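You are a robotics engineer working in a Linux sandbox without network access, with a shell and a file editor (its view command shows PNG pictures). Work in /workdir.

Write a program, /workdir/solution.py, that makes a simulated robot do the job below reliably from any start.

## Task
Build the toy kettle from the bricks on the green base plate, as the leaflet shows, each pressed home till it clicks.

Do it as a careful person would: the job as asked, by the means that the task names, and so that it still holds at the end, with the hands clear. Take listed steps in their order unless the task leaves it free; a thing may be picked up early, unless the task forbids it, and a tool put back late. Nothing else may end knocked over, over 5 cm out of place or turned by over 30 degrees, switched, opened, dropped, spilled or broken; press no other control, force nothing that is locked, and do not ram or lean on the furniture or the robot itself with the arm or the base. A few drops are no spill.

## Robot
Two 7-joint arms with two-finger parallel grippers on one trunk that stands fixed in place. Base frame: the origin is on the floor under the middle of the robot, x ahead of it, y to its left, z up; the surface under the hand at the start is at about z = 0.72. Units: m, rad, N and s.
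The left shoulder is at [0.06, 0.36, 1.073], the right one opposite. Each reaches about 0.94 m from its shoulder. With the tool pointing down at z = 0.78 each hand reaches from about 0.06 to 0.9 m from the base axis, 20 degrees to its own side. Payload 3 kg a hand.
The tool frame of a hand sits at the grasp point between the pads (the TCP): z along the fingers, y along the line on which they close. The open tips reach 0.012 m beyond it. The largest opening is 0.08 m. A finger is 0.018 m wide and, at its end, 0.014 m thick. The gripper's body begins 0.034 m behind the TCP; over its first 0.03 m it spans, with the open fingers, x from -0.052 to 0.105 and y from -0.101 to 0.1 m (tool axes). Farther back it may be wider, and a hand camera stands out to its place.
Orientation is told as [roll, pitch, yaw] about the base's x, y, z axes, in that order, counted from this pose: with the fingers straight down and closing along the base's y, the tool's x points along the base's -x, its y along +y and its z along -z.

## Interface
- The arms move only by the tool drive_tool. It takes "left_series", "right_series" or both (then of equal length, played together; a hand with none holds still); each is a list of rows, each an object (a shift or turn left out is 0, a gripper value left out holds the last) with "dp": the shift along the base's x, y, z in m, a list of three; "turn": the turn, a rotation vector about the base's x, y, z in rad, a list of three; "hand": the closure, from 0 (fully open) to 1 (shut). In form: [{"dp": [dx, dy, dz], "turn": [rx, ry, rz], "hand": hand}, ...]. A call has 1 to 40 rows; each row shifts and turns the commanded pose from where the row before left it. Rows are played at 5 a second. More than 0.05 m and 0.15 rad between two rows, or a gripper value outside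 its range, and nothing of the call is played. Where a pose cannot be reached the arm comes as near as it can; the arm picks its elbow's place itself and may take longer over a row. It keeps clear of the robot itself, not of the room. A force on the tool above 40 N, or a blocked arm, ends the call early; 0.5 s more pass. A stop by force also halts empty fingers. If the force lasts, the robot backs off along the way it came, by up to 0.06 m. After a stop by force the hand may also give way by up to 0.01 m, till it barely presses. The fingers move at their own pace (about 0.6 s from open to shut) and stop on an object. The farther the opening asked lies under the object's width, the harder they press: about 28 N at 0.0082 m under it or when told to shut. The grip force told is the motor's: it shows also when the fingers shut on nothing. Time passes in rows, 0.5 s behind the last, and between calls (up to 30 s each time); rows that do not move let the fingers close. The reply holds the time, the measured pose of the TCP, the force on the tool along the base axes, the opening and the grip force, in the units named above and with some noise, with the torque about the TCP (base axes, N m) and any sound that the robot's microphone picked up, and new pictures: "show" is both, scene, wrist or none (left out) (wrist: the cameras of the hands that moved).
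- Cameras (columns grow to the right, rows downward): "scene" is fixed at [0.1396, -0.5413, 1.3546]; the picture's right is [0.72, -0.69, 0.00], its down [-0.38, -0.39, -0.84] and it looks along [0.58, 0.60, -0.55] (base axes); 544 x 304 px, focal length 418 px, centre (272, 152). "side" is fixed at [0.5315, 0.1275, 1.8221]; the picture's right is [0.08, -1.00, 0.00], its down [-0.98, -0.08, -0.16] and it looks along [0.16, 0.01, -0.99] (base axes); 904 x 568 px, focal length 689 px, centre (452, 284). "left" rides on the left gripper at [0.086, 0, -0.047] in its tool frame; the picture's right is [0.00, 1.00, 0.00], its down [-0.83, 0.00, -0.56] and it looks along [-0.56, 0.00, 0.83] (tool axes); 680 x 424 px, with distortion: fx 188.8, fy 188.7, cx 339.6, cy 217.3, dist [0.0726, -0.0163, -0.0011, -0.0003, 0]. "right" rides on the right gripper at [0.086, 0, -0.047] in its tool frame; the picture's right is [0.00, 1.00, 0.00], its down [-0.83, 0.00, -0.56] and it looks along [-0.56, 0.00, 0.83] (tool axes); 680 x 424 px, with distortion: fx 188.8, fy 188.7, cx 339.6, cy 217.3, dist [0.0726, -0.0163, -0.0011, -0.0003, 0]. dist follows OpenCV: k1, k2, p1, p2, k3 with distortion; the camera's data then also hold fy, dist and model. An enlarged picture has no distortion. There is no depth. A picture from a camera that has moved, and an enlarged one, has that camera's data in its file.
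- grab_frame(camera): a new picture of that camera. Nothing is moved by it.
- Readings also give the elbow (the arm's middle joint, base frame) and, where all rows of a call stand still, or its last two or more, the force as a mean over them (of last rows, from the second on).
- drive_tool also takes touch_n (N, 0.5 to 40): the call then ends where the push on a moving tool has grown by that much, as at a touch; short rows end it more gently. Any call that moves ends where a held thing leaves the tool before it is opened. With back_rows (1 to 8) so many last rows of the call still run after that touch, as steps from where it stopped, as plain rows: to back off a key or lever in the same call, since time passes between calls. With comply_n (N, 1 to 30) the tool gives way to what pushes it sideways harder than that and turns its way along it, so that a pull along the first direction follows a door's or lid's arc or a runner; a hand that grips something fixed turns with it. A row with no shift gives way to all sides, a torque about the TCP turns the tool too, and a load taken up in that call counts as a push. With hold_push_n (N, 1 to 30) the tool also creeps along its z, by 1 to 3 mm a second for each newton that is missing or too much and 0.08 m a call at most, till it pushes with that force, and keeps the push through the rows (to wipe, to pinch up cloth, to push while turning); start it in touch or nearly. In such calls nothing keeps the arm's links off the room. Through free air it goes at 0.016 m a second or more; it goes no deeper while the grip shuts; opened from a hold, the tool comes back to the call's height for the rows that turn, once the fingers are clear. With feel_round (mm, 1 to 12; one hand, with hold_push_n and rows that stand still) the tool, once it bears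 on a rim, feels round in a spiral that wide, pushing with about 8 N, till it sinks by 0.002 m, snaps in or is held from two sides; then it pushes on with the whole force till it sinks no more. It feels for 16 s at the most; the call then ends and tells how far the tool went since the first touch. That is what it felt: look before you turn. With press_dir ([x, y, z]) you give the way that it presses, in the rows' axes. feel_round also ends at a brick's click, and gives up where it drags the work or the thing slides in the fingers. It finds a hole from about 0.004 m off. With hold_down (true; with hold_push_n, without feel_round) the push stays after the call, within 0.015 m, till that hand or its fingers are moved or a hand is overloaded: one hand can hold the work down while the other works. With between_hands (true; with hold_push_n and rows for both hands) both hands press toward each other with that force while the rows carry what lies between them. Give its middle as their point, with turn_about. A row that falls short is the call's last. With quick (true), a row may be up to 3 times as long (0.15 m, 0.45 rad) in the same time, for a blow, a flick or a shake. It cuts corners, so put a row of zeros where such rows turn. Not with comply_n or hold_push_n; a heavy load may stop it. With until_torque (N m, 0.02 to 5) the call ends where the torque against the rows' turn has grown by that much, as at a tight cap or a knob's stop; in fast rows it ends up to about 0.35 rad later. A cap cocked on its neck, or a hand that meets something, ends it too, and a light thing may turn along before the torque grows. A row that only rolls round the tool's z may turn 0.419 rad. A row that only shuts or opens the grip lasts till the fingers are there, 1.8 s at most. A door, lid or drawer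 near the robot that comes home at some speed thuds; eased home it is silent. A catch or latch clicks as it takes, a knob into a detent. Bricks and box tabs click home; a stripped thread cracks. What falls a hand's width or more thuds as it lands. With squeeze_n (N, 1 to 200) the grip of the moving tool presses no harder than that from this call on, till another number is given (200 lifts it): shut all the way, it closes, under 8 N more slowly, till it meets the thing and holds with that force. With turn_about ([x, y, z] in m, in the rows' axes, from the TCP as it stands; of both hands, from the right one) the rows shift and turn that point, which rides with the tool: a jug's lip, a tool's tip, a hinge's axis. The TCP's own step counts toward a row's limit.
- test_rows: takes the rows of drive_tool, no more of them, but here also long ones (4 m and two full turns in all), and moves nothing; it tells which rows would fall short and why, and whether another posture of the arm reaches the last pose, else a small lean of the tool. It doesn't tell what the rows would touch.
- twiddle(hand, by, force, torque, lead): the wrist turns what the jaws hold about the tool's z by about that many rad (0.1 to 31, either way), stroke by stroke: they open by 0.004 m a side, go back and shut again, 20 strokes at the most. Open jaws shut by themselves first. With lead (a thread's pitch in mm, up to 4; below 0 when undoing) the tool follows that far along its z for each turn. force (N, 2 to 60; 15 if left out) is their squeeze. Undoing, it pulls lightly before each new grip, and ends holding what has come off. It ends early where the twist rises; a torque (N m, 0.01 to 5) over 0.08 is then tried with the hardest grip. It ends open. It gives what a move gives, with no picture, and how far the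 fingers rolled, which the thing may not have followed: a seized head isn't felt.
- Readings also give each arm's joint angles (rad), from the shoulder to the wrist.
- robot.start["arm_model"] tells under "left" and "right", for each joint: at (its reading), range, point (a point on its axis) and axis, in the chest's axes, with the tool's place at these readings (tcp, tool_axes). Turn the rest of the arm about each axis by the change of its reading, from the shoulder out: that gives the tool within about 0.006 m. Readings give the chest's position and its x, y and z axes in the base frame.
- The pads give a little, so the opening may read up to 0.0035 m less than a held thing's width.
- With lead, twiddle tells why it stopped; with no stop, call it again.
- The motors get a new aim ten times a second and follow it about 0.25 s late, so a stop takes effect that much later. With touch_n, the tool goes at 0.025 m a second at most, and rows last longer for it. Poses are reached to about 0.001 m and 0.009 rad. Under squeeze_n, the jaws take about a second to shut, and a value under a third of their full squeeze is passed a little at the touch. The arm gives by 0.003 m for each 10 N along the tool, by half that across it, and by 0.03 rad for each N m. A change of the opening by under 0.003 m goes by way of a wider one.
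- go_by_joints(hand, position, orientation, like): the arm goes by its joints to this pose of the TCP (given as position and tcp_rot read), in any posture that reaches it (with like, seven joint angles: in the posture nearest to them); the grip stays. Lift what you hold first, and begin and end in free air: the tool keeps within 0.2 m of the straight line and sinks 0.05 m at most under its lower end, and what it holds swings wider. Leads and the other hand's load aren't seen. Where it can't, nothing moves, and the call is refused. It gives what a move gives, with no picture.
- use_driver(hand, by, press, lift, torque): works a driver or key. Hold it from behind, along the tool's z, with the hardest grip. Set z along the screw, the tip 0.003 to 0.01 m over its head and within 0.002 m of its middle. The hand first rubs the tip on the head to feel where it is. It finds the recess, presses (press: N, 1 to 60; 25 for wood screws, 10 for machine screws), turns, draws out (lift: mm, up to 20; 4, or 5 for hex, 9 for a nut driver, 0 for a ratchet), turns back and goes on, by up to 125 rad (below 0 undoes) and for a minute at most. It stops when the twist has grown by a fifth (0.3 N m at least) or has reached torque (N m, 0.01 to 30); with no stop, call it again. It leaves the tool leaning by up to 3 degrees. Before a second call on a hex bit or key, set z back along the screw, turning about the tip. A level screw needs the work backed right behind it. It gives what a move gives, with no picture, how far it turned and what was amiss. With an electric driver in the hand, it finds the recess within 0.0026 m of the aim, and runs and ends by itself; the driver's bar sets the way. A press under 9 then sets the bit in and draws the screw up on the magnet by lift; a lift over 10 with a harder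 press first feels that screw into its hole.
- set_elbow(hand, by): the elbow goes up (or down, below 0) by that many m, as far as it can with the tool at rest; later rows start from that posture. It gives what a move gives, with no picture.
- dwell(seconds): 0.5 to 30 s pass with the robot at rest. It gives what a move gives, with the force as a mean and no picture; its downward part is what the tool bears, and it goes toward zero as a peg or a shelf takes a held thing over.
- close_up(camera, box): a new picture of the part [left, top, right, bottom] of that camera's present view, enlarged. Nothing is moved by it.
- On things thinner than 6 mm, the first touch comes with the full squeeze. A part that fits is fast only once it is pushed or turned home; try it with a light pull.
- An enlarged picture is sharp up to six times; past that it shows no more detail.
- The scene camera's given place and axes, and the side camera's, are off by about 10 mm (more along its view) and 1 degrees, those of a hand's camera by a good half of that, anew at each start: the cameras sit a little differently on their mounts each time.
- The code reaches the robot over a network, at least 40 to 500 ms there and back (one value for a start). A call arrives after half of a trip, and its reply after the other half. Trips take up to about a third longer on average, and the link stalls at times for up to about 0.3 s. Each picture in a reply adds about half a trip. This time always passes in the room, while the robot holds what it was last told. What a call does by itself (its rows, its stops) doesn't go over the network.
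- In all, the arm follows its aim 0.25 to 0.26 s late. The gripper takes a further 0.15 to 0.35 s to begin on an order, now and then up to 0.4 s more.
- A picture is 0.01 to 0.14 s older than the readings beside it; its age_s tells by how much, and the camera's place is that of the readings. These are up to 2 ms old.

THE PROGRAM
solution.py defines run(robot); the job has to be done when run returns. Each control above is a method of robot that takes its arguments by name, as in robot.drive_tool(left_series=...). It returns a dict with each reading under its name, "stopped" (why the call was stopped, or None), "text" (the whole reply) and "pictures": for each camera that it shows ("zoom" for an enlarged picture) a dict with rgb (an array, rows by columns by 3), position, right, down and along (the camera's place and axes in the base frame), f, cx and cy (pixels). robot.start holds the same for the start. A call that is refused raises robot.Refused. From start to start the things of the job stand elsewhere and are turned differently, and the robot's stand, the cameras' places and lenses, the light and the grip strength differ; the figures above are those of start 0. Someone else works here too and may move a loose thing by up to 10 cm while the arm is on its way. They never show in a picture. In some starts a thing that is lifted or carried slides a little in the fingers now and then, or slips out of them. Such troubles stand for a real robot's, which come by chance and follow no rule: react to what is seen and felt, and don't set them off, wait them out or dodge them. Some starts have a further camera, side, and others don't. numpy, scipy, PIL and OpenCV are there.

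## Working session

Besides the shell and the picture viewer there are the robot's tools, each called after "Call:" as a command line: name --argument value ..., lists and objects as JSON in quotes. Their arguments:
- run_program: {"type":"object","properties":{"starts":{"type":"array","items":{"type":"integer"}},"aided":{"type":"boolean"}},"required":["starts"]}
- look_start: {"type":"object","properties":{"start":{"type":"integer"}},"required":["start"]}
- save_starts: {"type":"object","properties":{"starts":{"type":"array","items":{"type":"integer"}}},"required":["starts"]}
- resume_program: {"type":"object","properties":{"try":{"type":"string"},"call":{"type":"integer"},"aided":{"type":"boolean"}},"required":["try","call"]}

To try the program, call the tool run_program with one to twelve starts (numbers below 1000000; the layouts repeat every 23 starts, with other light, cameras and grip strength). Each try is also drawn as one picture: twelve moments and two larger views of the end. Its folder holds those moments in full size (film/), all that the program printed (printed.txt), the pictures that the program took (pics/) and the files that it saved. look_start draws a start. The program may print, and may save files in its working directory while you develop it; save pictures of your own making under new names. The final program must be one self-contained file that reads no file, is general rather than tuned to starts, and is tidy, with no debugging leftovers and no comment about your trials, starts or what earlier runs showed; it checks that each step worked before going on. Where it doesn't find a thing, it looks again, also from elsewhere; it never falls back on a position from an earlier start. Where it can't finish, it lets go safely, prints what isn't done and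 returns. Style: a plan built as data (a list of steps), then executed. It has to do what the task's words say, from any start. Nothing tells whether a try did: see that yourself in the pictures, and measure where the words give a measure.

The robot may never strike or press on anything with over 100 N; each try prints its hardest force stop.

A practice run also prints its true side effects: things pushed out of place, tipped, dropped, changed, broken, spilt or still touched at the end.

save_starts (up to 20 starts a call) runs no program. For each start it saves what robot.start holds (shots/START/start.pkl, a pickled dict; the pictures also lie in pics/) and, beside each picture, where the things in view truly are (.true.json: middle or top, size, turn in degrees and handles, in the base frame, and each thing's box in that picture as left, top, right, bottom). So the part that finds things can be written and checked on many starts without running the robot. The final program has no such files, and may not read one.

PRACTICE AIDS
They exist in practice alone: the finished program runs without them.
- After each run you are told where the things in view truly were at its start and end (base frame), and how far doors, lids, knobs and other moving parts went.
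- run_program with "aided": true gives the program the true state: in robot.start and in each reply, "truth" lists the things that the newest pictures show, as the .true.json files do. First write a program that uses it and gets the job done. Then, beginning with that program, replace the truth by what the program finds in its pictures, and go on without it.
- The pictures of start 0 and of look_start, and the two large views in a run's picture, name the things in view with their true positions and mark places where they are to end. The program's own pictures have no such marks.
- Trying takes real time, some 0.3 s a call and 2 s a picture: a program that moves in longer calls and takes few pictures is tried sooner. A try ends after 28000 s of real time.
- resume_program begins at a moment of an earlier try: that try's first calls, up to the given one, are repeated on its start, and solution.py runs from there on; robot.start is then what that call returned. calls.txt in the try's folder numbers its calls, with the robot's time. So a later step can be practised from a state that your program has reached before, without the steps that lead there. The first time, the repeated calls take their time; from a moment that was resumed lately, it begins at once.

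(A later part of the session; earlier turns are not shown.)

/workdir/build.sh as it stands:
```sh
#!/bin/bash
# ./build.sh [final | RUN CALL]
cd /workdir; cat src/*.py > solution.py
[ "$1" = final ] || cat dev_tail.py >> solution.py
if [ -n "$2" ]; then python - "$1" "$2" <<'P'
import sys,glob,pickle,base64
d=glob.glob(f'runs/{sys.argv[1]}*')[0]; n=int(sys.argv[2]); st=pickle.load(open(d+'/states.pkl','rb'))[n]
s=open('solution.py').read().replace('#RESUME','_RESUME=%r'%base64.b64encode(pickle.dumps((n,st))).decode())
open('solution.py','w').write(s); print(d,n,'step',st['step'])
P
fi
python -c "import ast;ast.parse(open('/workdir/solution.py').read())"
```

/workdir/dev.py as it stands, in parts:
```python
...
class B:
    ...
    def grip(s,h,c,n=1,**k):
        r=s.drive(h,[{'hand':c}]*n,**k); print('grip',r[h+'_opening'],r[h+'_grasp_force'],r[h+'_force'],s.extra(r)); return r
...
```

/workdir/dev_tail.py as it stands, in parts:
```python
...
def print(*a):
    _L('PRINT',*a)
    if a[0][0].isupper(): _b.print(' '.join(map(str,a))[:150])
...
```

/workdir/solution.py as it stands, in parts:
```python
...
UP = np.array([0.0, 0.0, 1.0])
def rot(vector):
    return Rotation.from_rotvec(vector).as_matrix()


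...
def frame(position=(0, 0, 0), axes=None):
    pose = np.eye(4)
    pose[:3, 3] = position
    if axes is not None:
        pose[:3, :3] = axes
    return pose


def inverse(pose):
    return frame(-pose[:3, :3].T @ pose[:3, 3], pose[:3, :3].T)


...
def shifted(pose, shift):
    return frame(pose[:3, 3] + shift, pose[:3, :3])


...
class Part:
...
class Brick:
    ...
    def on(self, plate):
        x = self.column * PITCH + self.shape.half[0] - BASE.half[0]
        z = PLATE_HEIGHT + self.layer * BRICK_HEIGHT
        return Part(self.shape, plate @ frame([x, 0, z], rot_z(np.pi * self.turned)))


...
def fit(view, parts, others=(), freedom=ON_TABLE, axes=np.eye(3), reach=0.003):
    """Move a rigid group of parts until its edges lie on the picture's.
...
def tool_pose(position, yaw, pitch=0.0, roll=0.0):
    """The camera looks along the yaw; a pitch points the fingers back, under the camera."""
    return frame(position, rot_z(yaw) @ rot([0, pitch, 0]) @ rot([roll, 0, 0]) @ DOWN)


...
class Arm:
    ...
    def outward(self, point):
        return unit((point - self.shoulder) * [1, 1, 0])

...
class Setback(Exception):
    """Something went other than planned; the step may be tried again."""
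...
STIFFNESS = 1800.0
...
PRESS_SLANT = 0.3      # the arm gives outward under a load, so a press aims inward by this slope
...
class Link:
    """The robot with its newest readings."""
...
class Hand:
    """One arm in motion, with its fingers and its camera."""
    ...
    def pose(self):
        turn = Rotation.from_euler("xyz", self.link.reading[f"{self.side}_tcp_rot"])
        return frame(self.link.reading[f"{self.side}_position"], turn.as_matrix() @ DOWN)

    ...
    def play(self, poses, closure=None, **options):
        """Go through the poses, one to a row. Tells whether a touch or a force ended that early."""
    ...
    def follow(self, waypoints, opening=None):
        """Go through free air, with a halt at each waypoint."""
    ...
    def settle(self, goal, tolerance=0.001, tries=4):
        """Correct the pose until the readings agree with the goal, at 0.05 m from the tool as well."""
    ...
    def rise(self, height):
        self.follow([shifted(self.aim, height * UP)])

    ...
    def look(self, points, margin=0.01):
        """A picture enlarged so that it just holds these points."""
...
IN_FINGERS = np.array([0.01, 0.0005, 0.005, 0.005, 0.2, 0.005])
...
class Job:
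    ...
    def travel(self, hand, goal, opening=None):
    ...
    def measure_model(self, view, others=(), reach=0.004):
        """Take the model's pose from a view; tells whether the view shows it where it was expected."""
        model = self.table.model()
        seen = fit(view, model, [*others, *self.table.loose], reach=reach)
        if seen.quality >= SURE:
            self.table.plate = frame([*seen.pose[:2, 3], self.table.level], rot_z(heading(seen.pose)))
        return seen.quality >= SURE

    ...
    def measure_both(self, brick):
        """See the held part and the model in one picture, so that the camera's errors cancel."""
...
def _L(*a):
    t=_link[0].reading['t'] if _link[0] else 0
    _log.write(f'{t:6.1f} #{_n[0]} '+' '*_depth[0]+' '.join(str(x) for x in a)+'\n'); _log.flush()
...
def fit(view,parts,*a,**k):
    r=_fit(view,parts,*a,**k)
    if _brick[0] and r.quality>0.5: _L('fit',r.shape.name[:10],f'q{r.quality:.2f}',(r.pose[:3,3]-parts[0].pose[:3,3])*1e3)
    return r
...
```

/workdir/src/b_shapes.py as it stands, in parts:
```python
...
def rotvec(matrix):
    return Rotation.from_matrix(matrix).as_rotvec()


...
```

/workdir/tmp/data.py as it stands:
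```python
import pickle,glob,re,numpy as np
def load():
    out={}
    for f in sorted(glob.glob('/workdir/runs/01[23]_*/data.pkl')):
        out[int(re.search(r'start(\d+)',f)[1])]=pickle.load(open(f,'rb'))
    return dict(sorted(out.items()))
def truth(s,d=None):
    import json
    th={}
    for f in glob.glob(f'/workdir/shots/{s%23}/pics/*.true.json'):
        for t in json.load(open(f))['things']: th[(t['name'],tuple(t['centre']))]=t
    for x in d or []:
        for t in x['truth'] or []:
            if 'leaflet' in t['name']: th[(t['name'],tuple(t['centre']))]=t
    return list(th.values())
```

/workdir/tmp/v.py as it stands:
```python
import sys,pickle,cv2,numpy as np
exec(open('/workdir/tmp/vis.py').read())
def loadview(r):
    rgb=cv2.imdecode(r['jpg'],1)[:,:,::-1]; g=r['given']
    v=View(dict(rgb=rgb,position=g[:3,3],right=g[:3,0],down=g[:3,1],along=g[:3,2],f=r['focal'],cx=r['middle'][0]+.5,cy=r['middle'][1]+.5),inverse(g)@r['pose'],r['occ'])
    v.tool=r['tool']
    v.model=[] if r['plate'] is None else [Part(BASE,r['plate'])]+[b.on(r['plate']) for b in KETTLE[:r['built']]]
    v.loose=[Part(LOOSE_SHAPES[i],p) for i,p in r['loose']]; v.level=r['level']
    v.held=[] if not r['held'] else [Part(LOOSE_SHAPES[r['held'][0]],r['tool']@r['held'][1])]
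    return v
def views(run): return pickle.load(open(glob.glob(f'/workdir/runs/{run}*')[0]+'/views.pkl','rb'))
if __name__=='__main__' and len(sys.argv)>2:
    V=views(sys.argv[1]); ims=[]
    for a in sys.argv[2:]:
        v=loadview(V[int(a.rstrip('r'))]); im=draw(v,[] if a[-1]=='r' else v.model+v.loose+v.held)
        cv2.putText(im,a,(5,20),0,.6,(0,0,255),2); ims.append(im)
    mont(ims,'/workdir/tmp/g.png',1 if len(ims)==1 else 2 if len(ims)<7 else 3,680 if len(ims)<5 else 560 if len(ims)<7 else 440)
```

Call:
resume_program --try "018_start0" --call 148

```text
start 0: the program ran to its end; ended at 423 s after 77 calls; force stops 0; side effects: none; picture: runs/021_start0/film.png
truly, at the start (base frame, m): green base plate middle [0.742, 0.093, 0.725], turned -98.0 degrees; red two-by-six brick middle [0.798, -0.287, 0.732], turned -96.0 degrees; red two-by-eight brick middle [0.769, 0.264, 0.732], turned -79.0 degrees; white two-by-two brick middle [0.856, -0.145, 0.732], turned 112.0 degrees; red two-by-two sloped brick middle [0.778, 0.471, 0.732], turned -94.0 degrees; red two-by-two sloped brick middle [0.855, 0.261, 0.732], turned 124.0 degrees; red two-by-two sloped brick middle [0.848, 0.336, 0.732], turned -83.0 degrees; yellow two-by-two building plate middle [0.792, -0.166, 0.725], turned -67.0 degrees; blue one-by-two brick middle [0.633, 0.334, 0.732], turned 84.0 degrees; blue one-by-two brick middle [0.614, 0.421, 0.732], turned 73.0 degrees; blue two-by-four arch brick middle [0.763, -0.081, 0.732], turned -54.0 degrees; yellow two-by-two building plate middle [0.679, 0.292, 0.725], turned 86.0 degrees
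truly, at the end (base frame, m): green base plate middle [0.741, 0.095, 0.725], turned -98.0 degrees; red two-by-six brick middle [0.743, 0.111, 0.742], turned -98.0 degrees; red two-by-eight brick middle [0.769, 0.264, 0.732], turned -79.0 degrees; white two-by-two brick middle [0.628, -0.075, 0.732], turned 112.0 degrees; red two-by-two sloped brick middle [0.778, 0.471, 0.732], turned -94.0 degrees; red two-by-two sloped brick middle [0.796, 0.39, 0.732], turned 135.0 degrees; red two-by-two sloped brick middle [0.724, 0.376, 0.732], turned -90.0 degrees; yellow two-by-two building plate middle [0.652, -0.135, 0.725], turned -68.0 degrees; blue one-by-two brick middle [0.633, 0.334, 0.732], turned 84.0 degrees; blue one-by-two brick middle [0.614, 0.421, 0.732], turned 73.0 degrees; blue two-by-four arch brick middle [0.704, -0.074, 0.732], turned -68.0 degrees; yellow two-by-two building plate middle [0.679, 0.292, 0.725], turned 86.0 degrees; toy kettle leaflet middle [1.057, 0.054, 0.853], turned -99.0 degrees
Setback while trying to set the red two-by-six brick at column 2: the red two-by-six brick did not click
Not done: set the red two-by-six brick at column 2; set the red two-by-eight brick at column 2; set the white two-by-two brick at column 4; set the re
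```

```bash
cd /workdir && W=170 ./L 021 156 | grep -v "SNAP\|look\|measure_\| fit\|True\|\. l [23] "; python tmp/v.py 021 2 3 4 5
```

```text
#157 -> rel [0.37 -0.43 10.2] rot [-0.19 -0.14 -0.34] held [0.64 -0.15 20.08] [0.02 -0.14 0.04]
#158 OFFSET [1.5 0. 0.]
#160 . l 32 [746. 109.6 750.6] err [2.92 -0.21 11.01] [-0.05 -0.15 0.23] F [-1.0, 2.0, 17.0] o30.9 rel [-1.1 1.2 4.1] rot [0.15 -0.03 0.23]
#162 . l 4 [746.1 109.8 750.5] err [0. 0.3 0.] [-0.15 -0.07 0.23] F [-0.5, -0.4, 0.5] o30.9 rel [-1.27 1.25 4.] rot [0.1 -0.14 0.23]
#163 ENGAGED VIEW 2
#163 PRINT seat red two-by-six brick False 4.0
#166 -> rel [-0.24 1.1 10.9] rot [0.01 0.02 0.24] held [0.63 -0.21 20.08] [0.11 0.02 0.02]
#167 OFFSET [1.5 0. 0.]
#169 . l 32 [745.3 109.2 750.5] err [3.05 -1.18 10.91] [-0.11 -0.11 -0.33] F [-2.3, 1.5, 17.1] o30.9 rel [-0.14 1.46 4.] rot [0.12 -0.09 -0.33]
#171 . l 4 [745.5 109. 750.5] err [0. -0.2 0.1] [0.02 -0.01 -0.22] F [-0.1, 0.2, 0.5] o30.9 rel [-0.01 1.65 4.] rot [0.01 0.02 -0.22]
#172 ENGAGED VIEW 4
#172 PRINT seat red two-by-six brick False 3.9
#176 -> rel [0.2 0.02 10.8] rot [-0.14 0.18 0.35] held [0.65 -0.24 20.08] [0.26 0.18 -0.04]
#177 OFFSET [1.5 0. 0.]
#180 . l 32 [745.7 109.1 750.2] err [3.48 -0.82 10.61] [0.01 -0.38 -0.16] F [-0.2, 1.3, 19.4] o30.9 rel [0.19 1.92 3.7] rot [0.37 0.06 -0.16]
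#182 ENGAGED VIEW 6
#182 PRINT seat red two-by-six brick False 3.7
#185 -> rel [0.9 0.88 11.] rot [0.14 -0.1 0.27] held [0.69 -0.27 20.08] [0.38 0.18 -0.08]
#188 OFFSET [1.5 0. 0.]
#190 . l 32 [744.9 111.3 750.3] err [2.93 -0.9 10.71] [0.01 -0.03 -0.01] F [-1.7, 1.6, 16.8] o30.9 rel [-1.22 1.26 3.8] rot [0.02 0.01 -0.01]
#192 . l 4 [745.4 110.9 750.3] err [0.4 -0.3 0.1] [0.1 0.19 -0.01] F [-0.2, 0.9, 0.6] o30.9 rel [-0.92 1.73 3.8] rot [-0.2 0.07 -0.01]
#193 ENGAGED VIEW 8
#193 PRINT seat red two-by-six brick False 3.7
#196 -> rel [0.51 0.32 10.7] rot [-0.2 0.2 -0.03] held [0.68 -0.29 20.08] [0.49 0.31 -0.14]
#197 OFFSET [1.5 0. 0.]
#199 . l 32 [745.7 111. 750.3] err [3.64 -1.06 10.71] [-0.12 -0.18 -0.15] F [-2.7, 1.5, 20.1] o30.9 rel [-0.33 2.85 3.79] rot [0.2 -0.09 -0.15]
#201 ENGAGED VIEW 10
#201 PRINT seat red two-by-six brick False 3.8
#204 -> rel [-0.38 -0.29 10.3] rot [-0.3 0.4 -0.15] held [0.78 -0.31 20.08] [0.59 0.51 -0.17]
#207 OFFSET [1.5 0. 0.]
#210 . l 32 [743.7 111.2 750.1] err [3.67 -1.48 10.5] [-0.06 0.03 0.37] F [0.1, -0.7, 17.6] o30.9 rel [0.08 1.26 3.59] rot [-0.02 -0.06 0.37]
#212 . l 4 [744.5 110.2 750.2] err [0.8 -1. 0.1] [-0.26 0.23 0.36] F [0.4, -0.3, 0.7] o30.9 rel [1.05 2.13 3.69] rot [-0.19 -0.29 0.36]
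#213 ENGAGED VIEW 12
#213 PRINT seat red two-by-six brick False 3.59
#213 -> False 
#215 . l 4 [743.7 110.8 805.2] err [0. -0.4 0.1] [-0.26 0.23 0.36] F [0.5, 1.2, 0.6] o41.7 
#216 press_home <red two-by-six c1>
#219 . l 17 [742.9 110.5 766.3] err [5.77 -2.64 21.64] [0.02 -0.62 -0.2] F [-0.2, -0.1, 32.2] o0.0 
#220 . l 4 [742.8 110.5 766.3] err [6.42 -2.91 24.3] [0. -0.74 -0.26] F [0.7, -1.1, 37.7] o0.0 
#221 . l 7 [742.1 111.5 766.3] err [-0.7 1. 0.] [0.25 0.16 -0.15] F [0.0, -0.4, 0.3] o0.0 
#221 PRINT home red two-by-six brick False 4.08
#222 . l 4 [742.3 111.3 820.5] err [-0.5 0.8 -0.8] [0.23 0.04 -0.15] F [1.1, -0.5, -0.7] o0.0 
#222 -> False 
#223 PRINT Setback while trying to set the red two-by-six brick at column 2: the red two-by-six brick did not click
#223 recover
#225 . l 4 [742. 110.4 876.3] err [-0.8 -0.1 -0.] [0.23 0.04 -0.15] F [-0.5, 0.4, 0.6] o10.0 
#225 PRINT Not done: set the red two-by-six brick at column 2; set the red two-by-eight brick at column 2; set the white two-by-two brick at column 4; set the red sloped 
#225 END real 176 cpu 2
```

View /workdir/tmp/g.png

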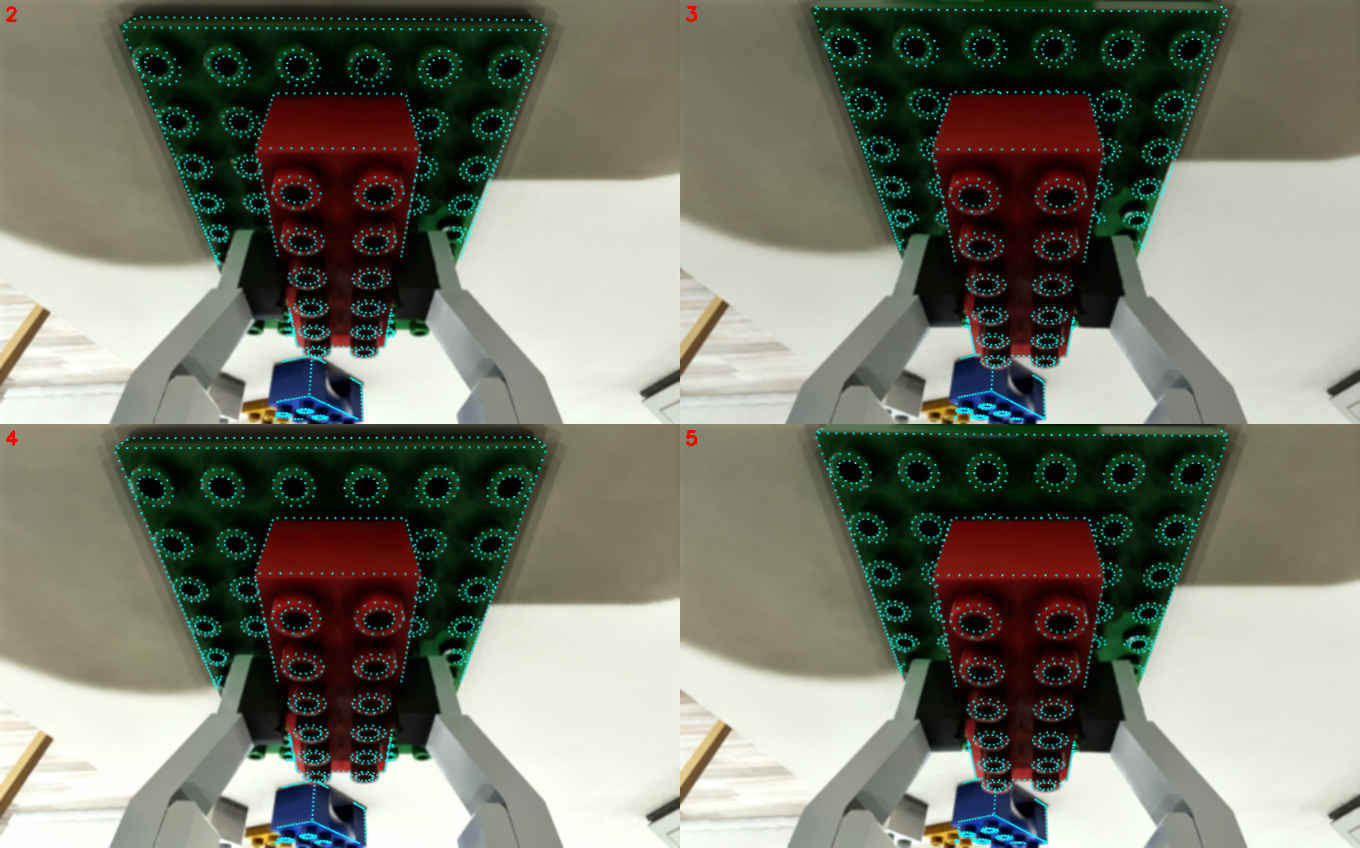

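```bash
cd /workdir && cat > exp.py <<'E'

def _exp(self,brick):
    table,hand=self.table,self.left
    def tool(height, along=0.0, across=0.0):
        return shifted(brick.on(table.plate).pose, table.plate[:3, :3] @ [along, across, height]) @ inverse(hand.held.pose)
    def see():
        view=hand.look(Part(brick.shape,hand.pose@hand.held.pose).hull,0.022)
        h=fit(view,[Part(brick.shape,view.tool@hand.held.pose)],freedom=IN_FINGERS,axes=view.tool[:3,:3],reach=0.002)
        p=table.plate; self.measure_model(view,[h]); _L('X plate moved',(inverse(p)@table.plate)[:2,3]*1e3,'rel',(inverse(brick.on(table.plate).pose)@h.pose)[:3,3]*1e3)
    _brick[0]=brick
    self.travel(hand,tool(0.02)); hand.settle(tool(0.01)); self.measure_both(brick)
    way = (-UP - PRESS_SLANT * hand.arm.outward(hand.aim[:3, 3])) / STIFFNESS
    for load in (2.5,8.):
        _L('X load',load)
        hand.settle(tool(0.0052,-0.003,0.003),0.0007); see()
        hand.play([shifted(hand.aim,-0.001*UP+way*load)]*3)
        for i in range(5):
            hand.play([shifted(hand.aim,table.plate[:3,0]*0.0012)]*3)
        see(); hand.rise(0.012)
    _L('X feel_round')
    hand.settle(tool(0.0052,-0.0015,0.0012),0.0005); see()
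    hand.play([hand.aim]*2,hold_push_n=20,feel_round=3); _L(hand.link.reading['text'][-400:])
    see()
    raise Setback('End')
Job.seat=_exp
E
./build.sh 018 148; cat exp.py >> solution.py
```

```text
runs/018_start0 148 step 3
```

Call:
resume_program --try "018_start0" --call 148

```text
start 0: the program ran to its end; ended at 354 s after 39 calls; force stops 0; side effects: none; picture: runs/022_start0/film.png
truly, at the start (base frame, m): green base plate middle [0.742, 0.093, 0.725], turned -98.0 degrees; red two-by-six brick middle [0.798, -0.287, 0.732], turned -96.0 degrees; red two-by-eight brick middle [0.769, 0.264, 0.732], turned -79.0 degrees; white two-by-two brick middle [0.856, -0.145, 0.732], turned 112.0 degrees; red two-by-two sloped brick middle [0.778, 0.471, 0.732], turned -94.0 degrees; red two-by-two sloped brick middle [0.855, 0.261, 0.732], turned 124.0 degrees; red two-by-two sloped brick middle [0.848, 0.336, 0.732], turned -83.0 degrees; yellow two-by-two building plate middle [0.792, -0.166, 0.725], turned -67.0 degrees; blue one-by-two brick middle [0.633, 0.334, 0.732], turned 84.0 degrees; blue one-by-two brick middle [0.614, 0.421, 0.732], turned 73.0 degrees; blue two-by-four arch brick middle [0.763, -0.081, 0.732], turned -54.0 degrees; yellow two-by-two building plate middle [0.679, 0.292, 0.725], turned 86.0 degrees
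truly, at the end (base frame, m): green base plate middle [0.741, 0.09, 0.725], turned -98.0 degrees; red two-by-six brick middle [0.742, 0.103, 0.742], turned -99.0 degrees; red two-by-eight brick middle [0.769, 0.264, 0.732], turned -79.0 degrees; white two-by-two brick middle [0.628, -0.075, 0.732], turned 112.0 degrees; red two-by-two sloped brick middle [0.778, 0.471, 0.732], turned -94.0 degrees; red two-by-two sloped brick middle [0.796, 0.39, 0.732], turned 135.0 degrees; red two-by-two sloped brick middle [0.724, 0.376, 0.732], turned -90.0 degrees; yellow two-by-two building plate middle [0.652, -0.135, 0.725], turned -68.0 degrees; blue one-by-two brick middle [0.633, 0.334, 0.732], turned 84.0 degrees; blue one-by-two brick middle [0.614, 0.421, 0.732], turned 73.0 degrees; blue two-by-four arch brick middle [0.704, -0.074, 0.732], turned -68.0 degrees; yellow two-by-two building plate middle [0.679, 0.292, 0.725], turned 86.0 degrees; toy kettle leaflet middle [1.057, 0.054, 0.853], turned -99.0 degrees
Setback while trying to set the red two-by-six brick at column 2: End
Not done: set the red two-by-six brick at column 2; set the red two-by-eight brick at column 2; set the white two-by-two brick at column 4; set the re
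```

```bash
cd /workdir && W=200 ./L 022 157 | grep -v "SNAP\|look\|measure_\| fit\|True\|\. l [4] " | sed 's/ err [^F]*F/ F/; s/ rot .*//' ; grep -A4 "hold_push" runs/022*/log.txt | cut -c1-500
```

```text
#157 . l 2 [744.4 108.5 755.3] F [0.2, 0.5, 0.1] o30.7 rel [0.19 0.02 9.5]
#158 -> rel [-0.22 -0.15 9.5]
#158 X load 2.5
#159 . l 2 [747.9 110.7 751.4] F [-0.3, -0.2, 0.4] o30.7 rel [-2.67 3.08 5.59]
#160 X plate moved [-0.01 0.1] rel [-2.25 3.09 5.57]
#161 . l 3 [748.1 110.6 750.] F [0.3, -0.7, 1.6] o30.7 rel [-2.63 3.15 4.19]
#162 . l 3 [747.6 110.3 750.] F [0.4, 1.2, 2.7] o30.7 rel [-2.3 2.7 4.2]
#163 . l 3 [746.7 108.4 750.] F [0.7, 1.3, 3.0] o30.7 rel [-0.29 2.08 4.2]
#164 . l 3 [746.9 107.5 750.] F [0.1, 1.0, 3.2] o30.7 rel [0.57 2.4 4.2]
#165 . l 3 [747. 106.3 750.] F [-0.6, 0.6, 2.9] o30.7 rel [1.79 2.67 4.19]
#166 . l 3 [746. 104.6 750.] F [0.9, 0.3, 4.3] o30.7 rel [3.61 1.93 4.19]
#167 X plate moved [2.13 -0.35] rel [1.42 2.65 4.65]
#168 . l 3 [745.8 105.3 760.7] F [0.2, -0.8, 0.4] o30.7 rel [0.86 1.99 14.89]
#168 X load 8.0
#169 . l 2 [747.3 108.8 751.1] F [0.1, -0.7, -0.5] o30.7 rel [-2.82 2.98 5.29]
#170 X plate moved [-0.14 -0.04] rel [-2.52 2.91 5.6]
#171 . l 3 [747.3 108.6 750.2] F [0.8, -0.5, 5.9] o30.7 rel [-2.48 3.08 4.39]
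#172 . l 3 [747.6 108.1 750.2] F [0.9, 1.5, 6.8] o30.7 rel [-2.03 3.45 4.39]
#173 . l 3 [747.2 107. 750.1] F [0.0, 1.7, 7.5] o30.7 rel [-0.88 3.21 4.29]
#174 . l 3 [747.1 106.1 750.1] F [0.8, 0.5, 6.0] o30.7 rel [0.03 3.24 4.29]
#175 . l 3 [747.2 104.7 750.2] F [0.1, 0.5, 6.4] o30.7 rel [1.4 3.53 4.39]
#176 . l 3 [746.6 103.6 750.2] F [0.4, 2.2, 7.8] o30.7 rel [2.57 3.1 4.39]
#177 X plate moved [3.39 0.12] rel [-0.62 3.29 4.62]
#178 . l 3 [745.5 102.5 758.1] F [-0.6, 0.7, -0.5] o30.7 rel [0.42 2.02 12.29]
#178 X feel_round
#179 . l 2 [745.8 104.4 750.6] F [0.5, -0.4, -0.1] o30.7 rel [-1.56 1.95 4.8]
#180 . l 2 [744.4 104.2 751.] F [-1.0, -1.3, -0.1] o30.7 rel [-1.14 0.62 5.19]
#181 . l 2 [744.9 105.2 750.9] F [-0.8, -0.8, 0.0] o30.7 rel [-2.34 1.04 5.1]
#182 . l 2 [745.3 103.9 751.6] F [-0.1, 0.2, -0.4] o30.7 rel [-0.86 1.67 5.79]
#183 X plate moved [-0.11 0.04] rel [-0.9 1.85 6.26]
#184 . l 2 {'hold_push_n': 20, 'feel_round': 3} [741.9 103. 750.1] F [-0.9, -2.6, 8.5] o30.7 rel [0.55 -1.6 4.29]
#184 01]
#185 X plate moved [-1.46 -0.82] rel [1.94 -0.48 4.65]
#185 PRINT Setback while trying to set the red two-by-six brick at column 2: End
#185 recover
#186 . l 2 [742. 103.3 750.1] F [0.2, -0.3, 0.4] o40.8 
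#187 PRINT Not done: set the red two-by-six brick at column 2; set the red two-by-eight brick at column 2; set the white two-by-two brick at column 4; set the red sloped brick at column 2; set the red
#187 END real 99 cpu 2
 349.2 #184  . l 2 {'hold_push_n': 20, 'feel_round': 3} [741.9 103.  750.1] err [-3.09 -1.47 -0.91] [-0.16 -0.26 -0.55] F [-0.9, -2.6, 8.5] o30.7 el0.22/0.04 rel [ 0.55 -1.6   4.29] rot [ 0.28 -0.13 -0.51] the left tool went since the first touch: [-0.0036, -0.0009, -0.0001]
 349.2 #184  01]
right_opening: 0.0419
right_grasp_force: 0.1
right_joint angles: [0.447, 0.354, -0.525, 2.004, 0.243, 0.845, -0.213]
```

```bash
cd /workdir
cat > exp.py <<'E'

def run(robot):
    import pickle
    link=Link(robot); h=Hand(link,'left'); out=[]
    h.follow([tool_pose([.74,.11,.80],np.radians(90))])
    def step(name,dp,turn=(0,0,0)):
        h.play([frame(h.aim[:3,3]+dp,rot(turn)@h.aim[:3,:3])])
        out.append((name,h.aim,h.pose,link.reading['left_joint angles']))
    for name,d,t in (('y',[0,.00025,0],(0,0,0)),('x',[.00025,0,0],(0,0,0)),('z',[0,0,-.00025],(0,0,0)),('yaw',[0,0,0],(0,0,.002)),('rx',[0,0,0],(.002,0,0))):
        for s in [1]*12+[-1]*12: step(name,s*np.array(d),s*np.array(t))
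    for i in range(6): step('still',np.zeros(3))
    pickle.dump(out,open('out.pkl','wb'))
E
cat src/[a-f]*.py exp.py > solution.py
```

```text
(no output)
```

Call:
run_program --starts '[1]' --aided true

```text
start 1: the program ran to its end; ended at 135 s after 127 calls; force stops 0; side effects: none; picture: runs/023_start1/film.png
truly, at the start (base frame, m): green base plate middle [0.748, 0.081, 0.725], turned -125.0 degrees; red two-by-six brick middle [0.658, -0.236, 0.732], turned -56.0 degrees; red two-by-eight brick middle [0.743, 0.408, 0.732], turned -101.0 degrees; white two-by-two brick middle [0.744, -0.071, 0.732], turned 106.0 degrees; red two-by-two sloped brick middle [0.914, 0.39, 0.732], turned -57.0 degrees; red two-by-two sloped brick middle [0.814, 0.231, 0.732], turned 122.0 degrees; red two-by-two sloped brick middle [0.824, 0.397, 0.732], turned -103.0 degrees; yellow two-by-two building plate middle [0.708, -0.135, 0.725], turned -85.0 degrees; blue one-by-two brick middle [0.642, 0.373, 0.732], turned 97.0 degrees; blue one-by-two brick middle [0.687, 0.464, 0.732], turned 80.0 degrees; blue two-by-four arch brick middle [0.89, -0.079, 0.732], turned -78.0 degrees; yellow two-by-two building plate middle [0.666, 0.275, 0.725], turned 90.0 degrees
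truly, at the end (base frame, m): green base plate middle [0.748, 0.081, 0.725], turned -125.0 degrees; red two-by-six brick middle [0.658, -0.236, 0.732], turned -56.0 degrees; red two-by-eight brick middle [0.743, 0.408, 0.732], turned -101.0 degrees; white two-by-two brick middle [0.744, -0.071, 0.732], turned 106.0 degrees; red two-by-two sloped brick middle [0.914, 0.39, 0.732], turned -57.0 degrees; red two-by-two sloped brick middle [0.814, 0.231, 0.732], turned 122.0 degrees; red two-by-two sloped brick middle [0.824, 0.397, 0.732], turned -103.0 degrees; yellow two-by-two building plate middle [0.708, -0.135, 0.725], turned -85.0 degrees; blue one-by-two brick middle [0.642, 0.373, 0.732], turned 97.0 degrees; blue one-by-two brick middle [0.687, 0.464, 0.732], turned 80.0 degrees; blue two-by-four arch brick middle [0.89, -0.079, 0.732], turned -78.0 degrees; yellow two-by-two building plate middle [0.666, 0.275, 0.725], turned 90.0 degrees; toy kettle leaflet middle [1.049, -0.028, 0.853], turned -92.0 degrees
```

```bash
cd /workdir && cat > tmp/t8.py <<'E'
exec(open('/workdir/tmp/vis.py').read())
import pickle
o=pickle.load(open('runs/023_start1/out.pkl','rb'))
names=[];[names.append(x[0]) for x in o if x[0] not in names]
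for n in names:
    X=[x for x in o if x[0]==n]; E=np.array([np.r_[(x[2][:3,3]-x[1][:3,3])*1e4,rotvec(x[2][:3,:3]@x[1][:3,:3].T)*1e3] for x in X]).round().astype(int)
    Q=((np.array([x[3] for x in X])-X[0][3])*1e3).round().astype(int)
    print(n)
    for i,l in enumerate(['ex','ey','ez','rx','ry','rz']):
        if np.ptp(E[:,i])>1: print('  ',l,*E[:,i])
    for i in range(7):
        if np.ptp(Q[:,i])>1: print('   q',i+1,*Q[:,i])
E
python tmp/t8.py
```

```text
y
   ex -10 -6 -6 8 8 1 1 3 2 -8 -7 -4 -4 -9 -8 -7 -7 -7 -3 -3 -5 -5 -5 -5
   ey -14 -8 -10 -6 -9 -6 -9 -4 -8 -5 -8 -2 0 -6 -4 -2 -1 2 -8 -4 -11 -9 -6 -3
   ez -2 -2 -2 -1 -1 0 0 -2 -2 -2 0 -10 -10 -1 -1 9 9 9 0 -1 10 10 10 10
   q 1 0 -2 -2 -3 -3 -3 -3 -3 -3 -3 -3 -5 -5 -3 -3 -3 -3 -3 -2 -2 0 0 0 0
   q 2 0 0 0 3 3 0 0 0 0 -4 -4 0 0 -4 -4 -6 -6 -6 0 0 -2 -2 -2 -2
   q 4 0 0 0 -7 -5 0 0 0 0 7 6 6 6 6 6 7 7 7 0 0 2 0 0 0
   q 5 0 0 0 0 0 0 0 2 2 2 2 2 2 2 2 2 2 2 2 2 2 2 2 2
   q 6 0 0 0 3 3 0 0 0 0 -4 -2 -4 -4 -2 -4 -2 -2 -2 0 0 1 1 1 1
   q 7 0 -2 -2 -2 -2 -2 -2 -3 -3 -3 -3 -5 -5 -3 -3 -3 -3 -3 -2 -3 -2 -2 -2 -2
x
   ex 3 0 -2 -5 0 -2 -4 -13 -16 -12 -13 -17 -13 -19 -18 -6 -3 -1 2 4 2 -1 1 4
   ey -6 -6 -6 -6 -12 -12 -12 2 2 -12 -11 -11 -11 -7 -7 0 -1 -1 -1 -1 2 -9 -9 -9
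   ez 9 9 9 9 -3 -1 -2 2 0 -1 1 0 0 11 9 -3 -1 -2 -2 -2 12 10 10 10
   rx 0 0 0 0 0 0 0 -2 0 0 0 0 0 -2 0 0 0 0 0 0 0 0 0 0
   q 1 0 0 0 0 0 0 0 -2 -2 0 0 0 0 0 0 -2 -2 -2 -2 -2 -2 0 0 0
   q 2 0 0 0 0 6 6 6 2 2 6 6 6 6 0 0 6 6 6 6 6 0 0 0 0
   q 3 0 0 0 0 0 0 0 -2 -2 -2 -2 -2 -2 -2 -2 -2 -2 -2 -2 -2 -2 -2 -2 -2
   q 4 0 0 0 0 -7 -7 -7 0 0 -7 -7 -7 -7 0 0 -7 -7 -7 -7 -7 0 0 0 0
   q 6 0 -2 -2 -2 0 0 0 -2 -2 0 0 0 0 -2 -2 0 0 0 0 0 -2 -2 -2 -2
z
   ex -3 -5 -5 -5 -5 -5 -9 -10 -6 -4 -4 -4 -4 -4 -5 -5 -5 3 -5 2 2 -5 -6 -8
   ey -4 -6 -6 -6 -6 -6 -12 -13 -4 -6 -6 -6 -6 -6 -5 -5 -5 -10 -5 -8 -9 -5 -5 -7
   ez 13 4 6 9 11 14 8 11 13 4 7 10 7 5 14 11 8 3 4 11 8 7 4 11
   rx 0 0 0 0 0 0 0 0 0 0 0 0 0 0 0 0 0 0 -2 0 0 0 0 0
   q 1 0 0 0 0 0 0 2 2 0 0 0 0 0 0 0 0 0 0 0 0 2 0 0 0
   q 2 0 2 2 2 2 2 3 3 3 5 5 5 5 5 3 3 3 7 3 5 5 2 2 0
   q 4 0 -2 -2 -2 -2 -2 -2 -2 -2 -3 -3 -3 -3 -3 -2 -2 -2 -9 -2 -9 -9 -2 -2 -2
   q 5 0 0 0 0 0 0 0 0 2 2 2 2 2 2 2 2 2 2 2 2 2 2 2 2
   q 6 0 -1 -1 -1 -1 -1 -3 -3 -3 -3 -3 -3 -3 -3 -3 -3 -3 0 -3 2 2 -1 -1 0
   q 7 0 0 0 0 0 0 2 2 0 0 0 0 0 0 0 0 0 0 0 0 0 0 0 0
yaw
   ex -8 -5 -5 -5 -9 -2 2 2 2 2 6 6 6 5 5 -7 0 1 1 0 -8 -8 -9 -7
   ey -6 -5 -5 -5 -16 -18 -4 -4 -5 -4 6 5 6 1 2 1 -1 -1 -1 -1 3 2 -6 -13
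   ez 10 1 1 1 2 -8 6 4 5 5 14 13 13 5 6 4 2 5 5 5 6 -2 -2 -1
   rz 3 1 -1 -3 -5 2 0 -2 -4 3 1 -1 1 3 5 -2 0 2 4 -3 -1 1 3 5
   q 1 0 0 0 0 2 3 2 2 2 3 2 2 2 2 2 2 2 2 2 0 0 0 2 3
   q 2 0 2 2 2 2 5 3 3 3 3 2 2 2 3 3 0 3 2 2 2 -2 0 3 2
   q 3 0 0 0 0 0 -2 -2 -4 -2 -6 -6 -6 -6 -6 -6 -4 -4 -4 -4 -2 -2 -2 -2 -2
   q 4 0 0 0 0 0 -5 -3 -3 -3 -3 -3 -3 -3 -3 -3 2 -3 -1 -1 -1 4 4 -1 -1
   q 5 0 0 0 0 0 2 2 2 2 4 4 4 4 4 4 2 4 4 4 2 2 2 2 2
   q 6 0 -1 -1 -1 -1 0 2 0 0 0 2 2 2 2 2 -1 2 0 0 0 -3 -3 0 -1
   q 7 0 0 0 0 2 11 7 9 9 16 14 14 14 14 14 7 7 7 7 -1 -1 -1 0 2
rx
   ex -4 -4 6 5 5 1 5 -5 3 5 4 5 -7 -7 -6 -6 -9 -9 0 0 0 0 -5 -6
   ey -5 -5 1 -2 -4 -6 -7 -2 -8 -7 -7 -7 -12 -14 -14 -14 -10 -11 -5 -9 -9 -9 -6 -7
   ez 3 3 -7 -7 5 2 3 1 1 3 2 2 2 -8 -6 -7 5 3 3 6 6 6 7 4
   rx -2 -4 -1 -5 -7 0 -2 -4 1 -1 -3 -5 -3 -1 1 3 -2 0 2 4 6 -1 1 3
   ry 0 0 -1 -1 -1 2 2 0 -2 -2 -2 -2 -4 -2 -2 -2 0 0 2 0 0 3 3 3
   rz 5 5 0 0 0 0 0 0 1 0 0 0 0 0 0 0 0 0 0 0 0 0 0 0
   q 1 0 0 1 1 1 7 7 7 14 12 12 12 14 14 14 14 8 8 7 8 8 1 1 1
   q 2 0 0 3 3 1 5 5 1 5 5 5 5 1 3 3 3 1 1 3 3 3 3 1 1
   q 3 0 0 -4 -4 -4 -7 -7 -7 -12 -12 -12 -12 -12 -12 -12 -12 -7 -7 -7 -7 -7 -2 -4 -2
   q 4 0 0 -4 -4 -4 -11 -11 -4 -11 -11 -11 -11 -4 -6 -6 -6 -4 -4 -9 -9 -9 -9 -4 -4
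   q 5 0 0 -5 -5 -5 -9 -9 -9 -14 -14 -14 -14 -14 -14 -14 -14 -7 -7 -7 -7 -7 -2 -2 -2
   q 6 0 0 1 0 1 12 12 8 12 12 12 12 8 7 7 7 8 8 12 12 12 12 8 8
   q 7 0 1 0 0 0 5 3 5 10 10 10 10 12 12 12 12 5 5 5 5 5 -2 -2 -2
still
   q 3 0 -2 -2 0 -2 -2
```

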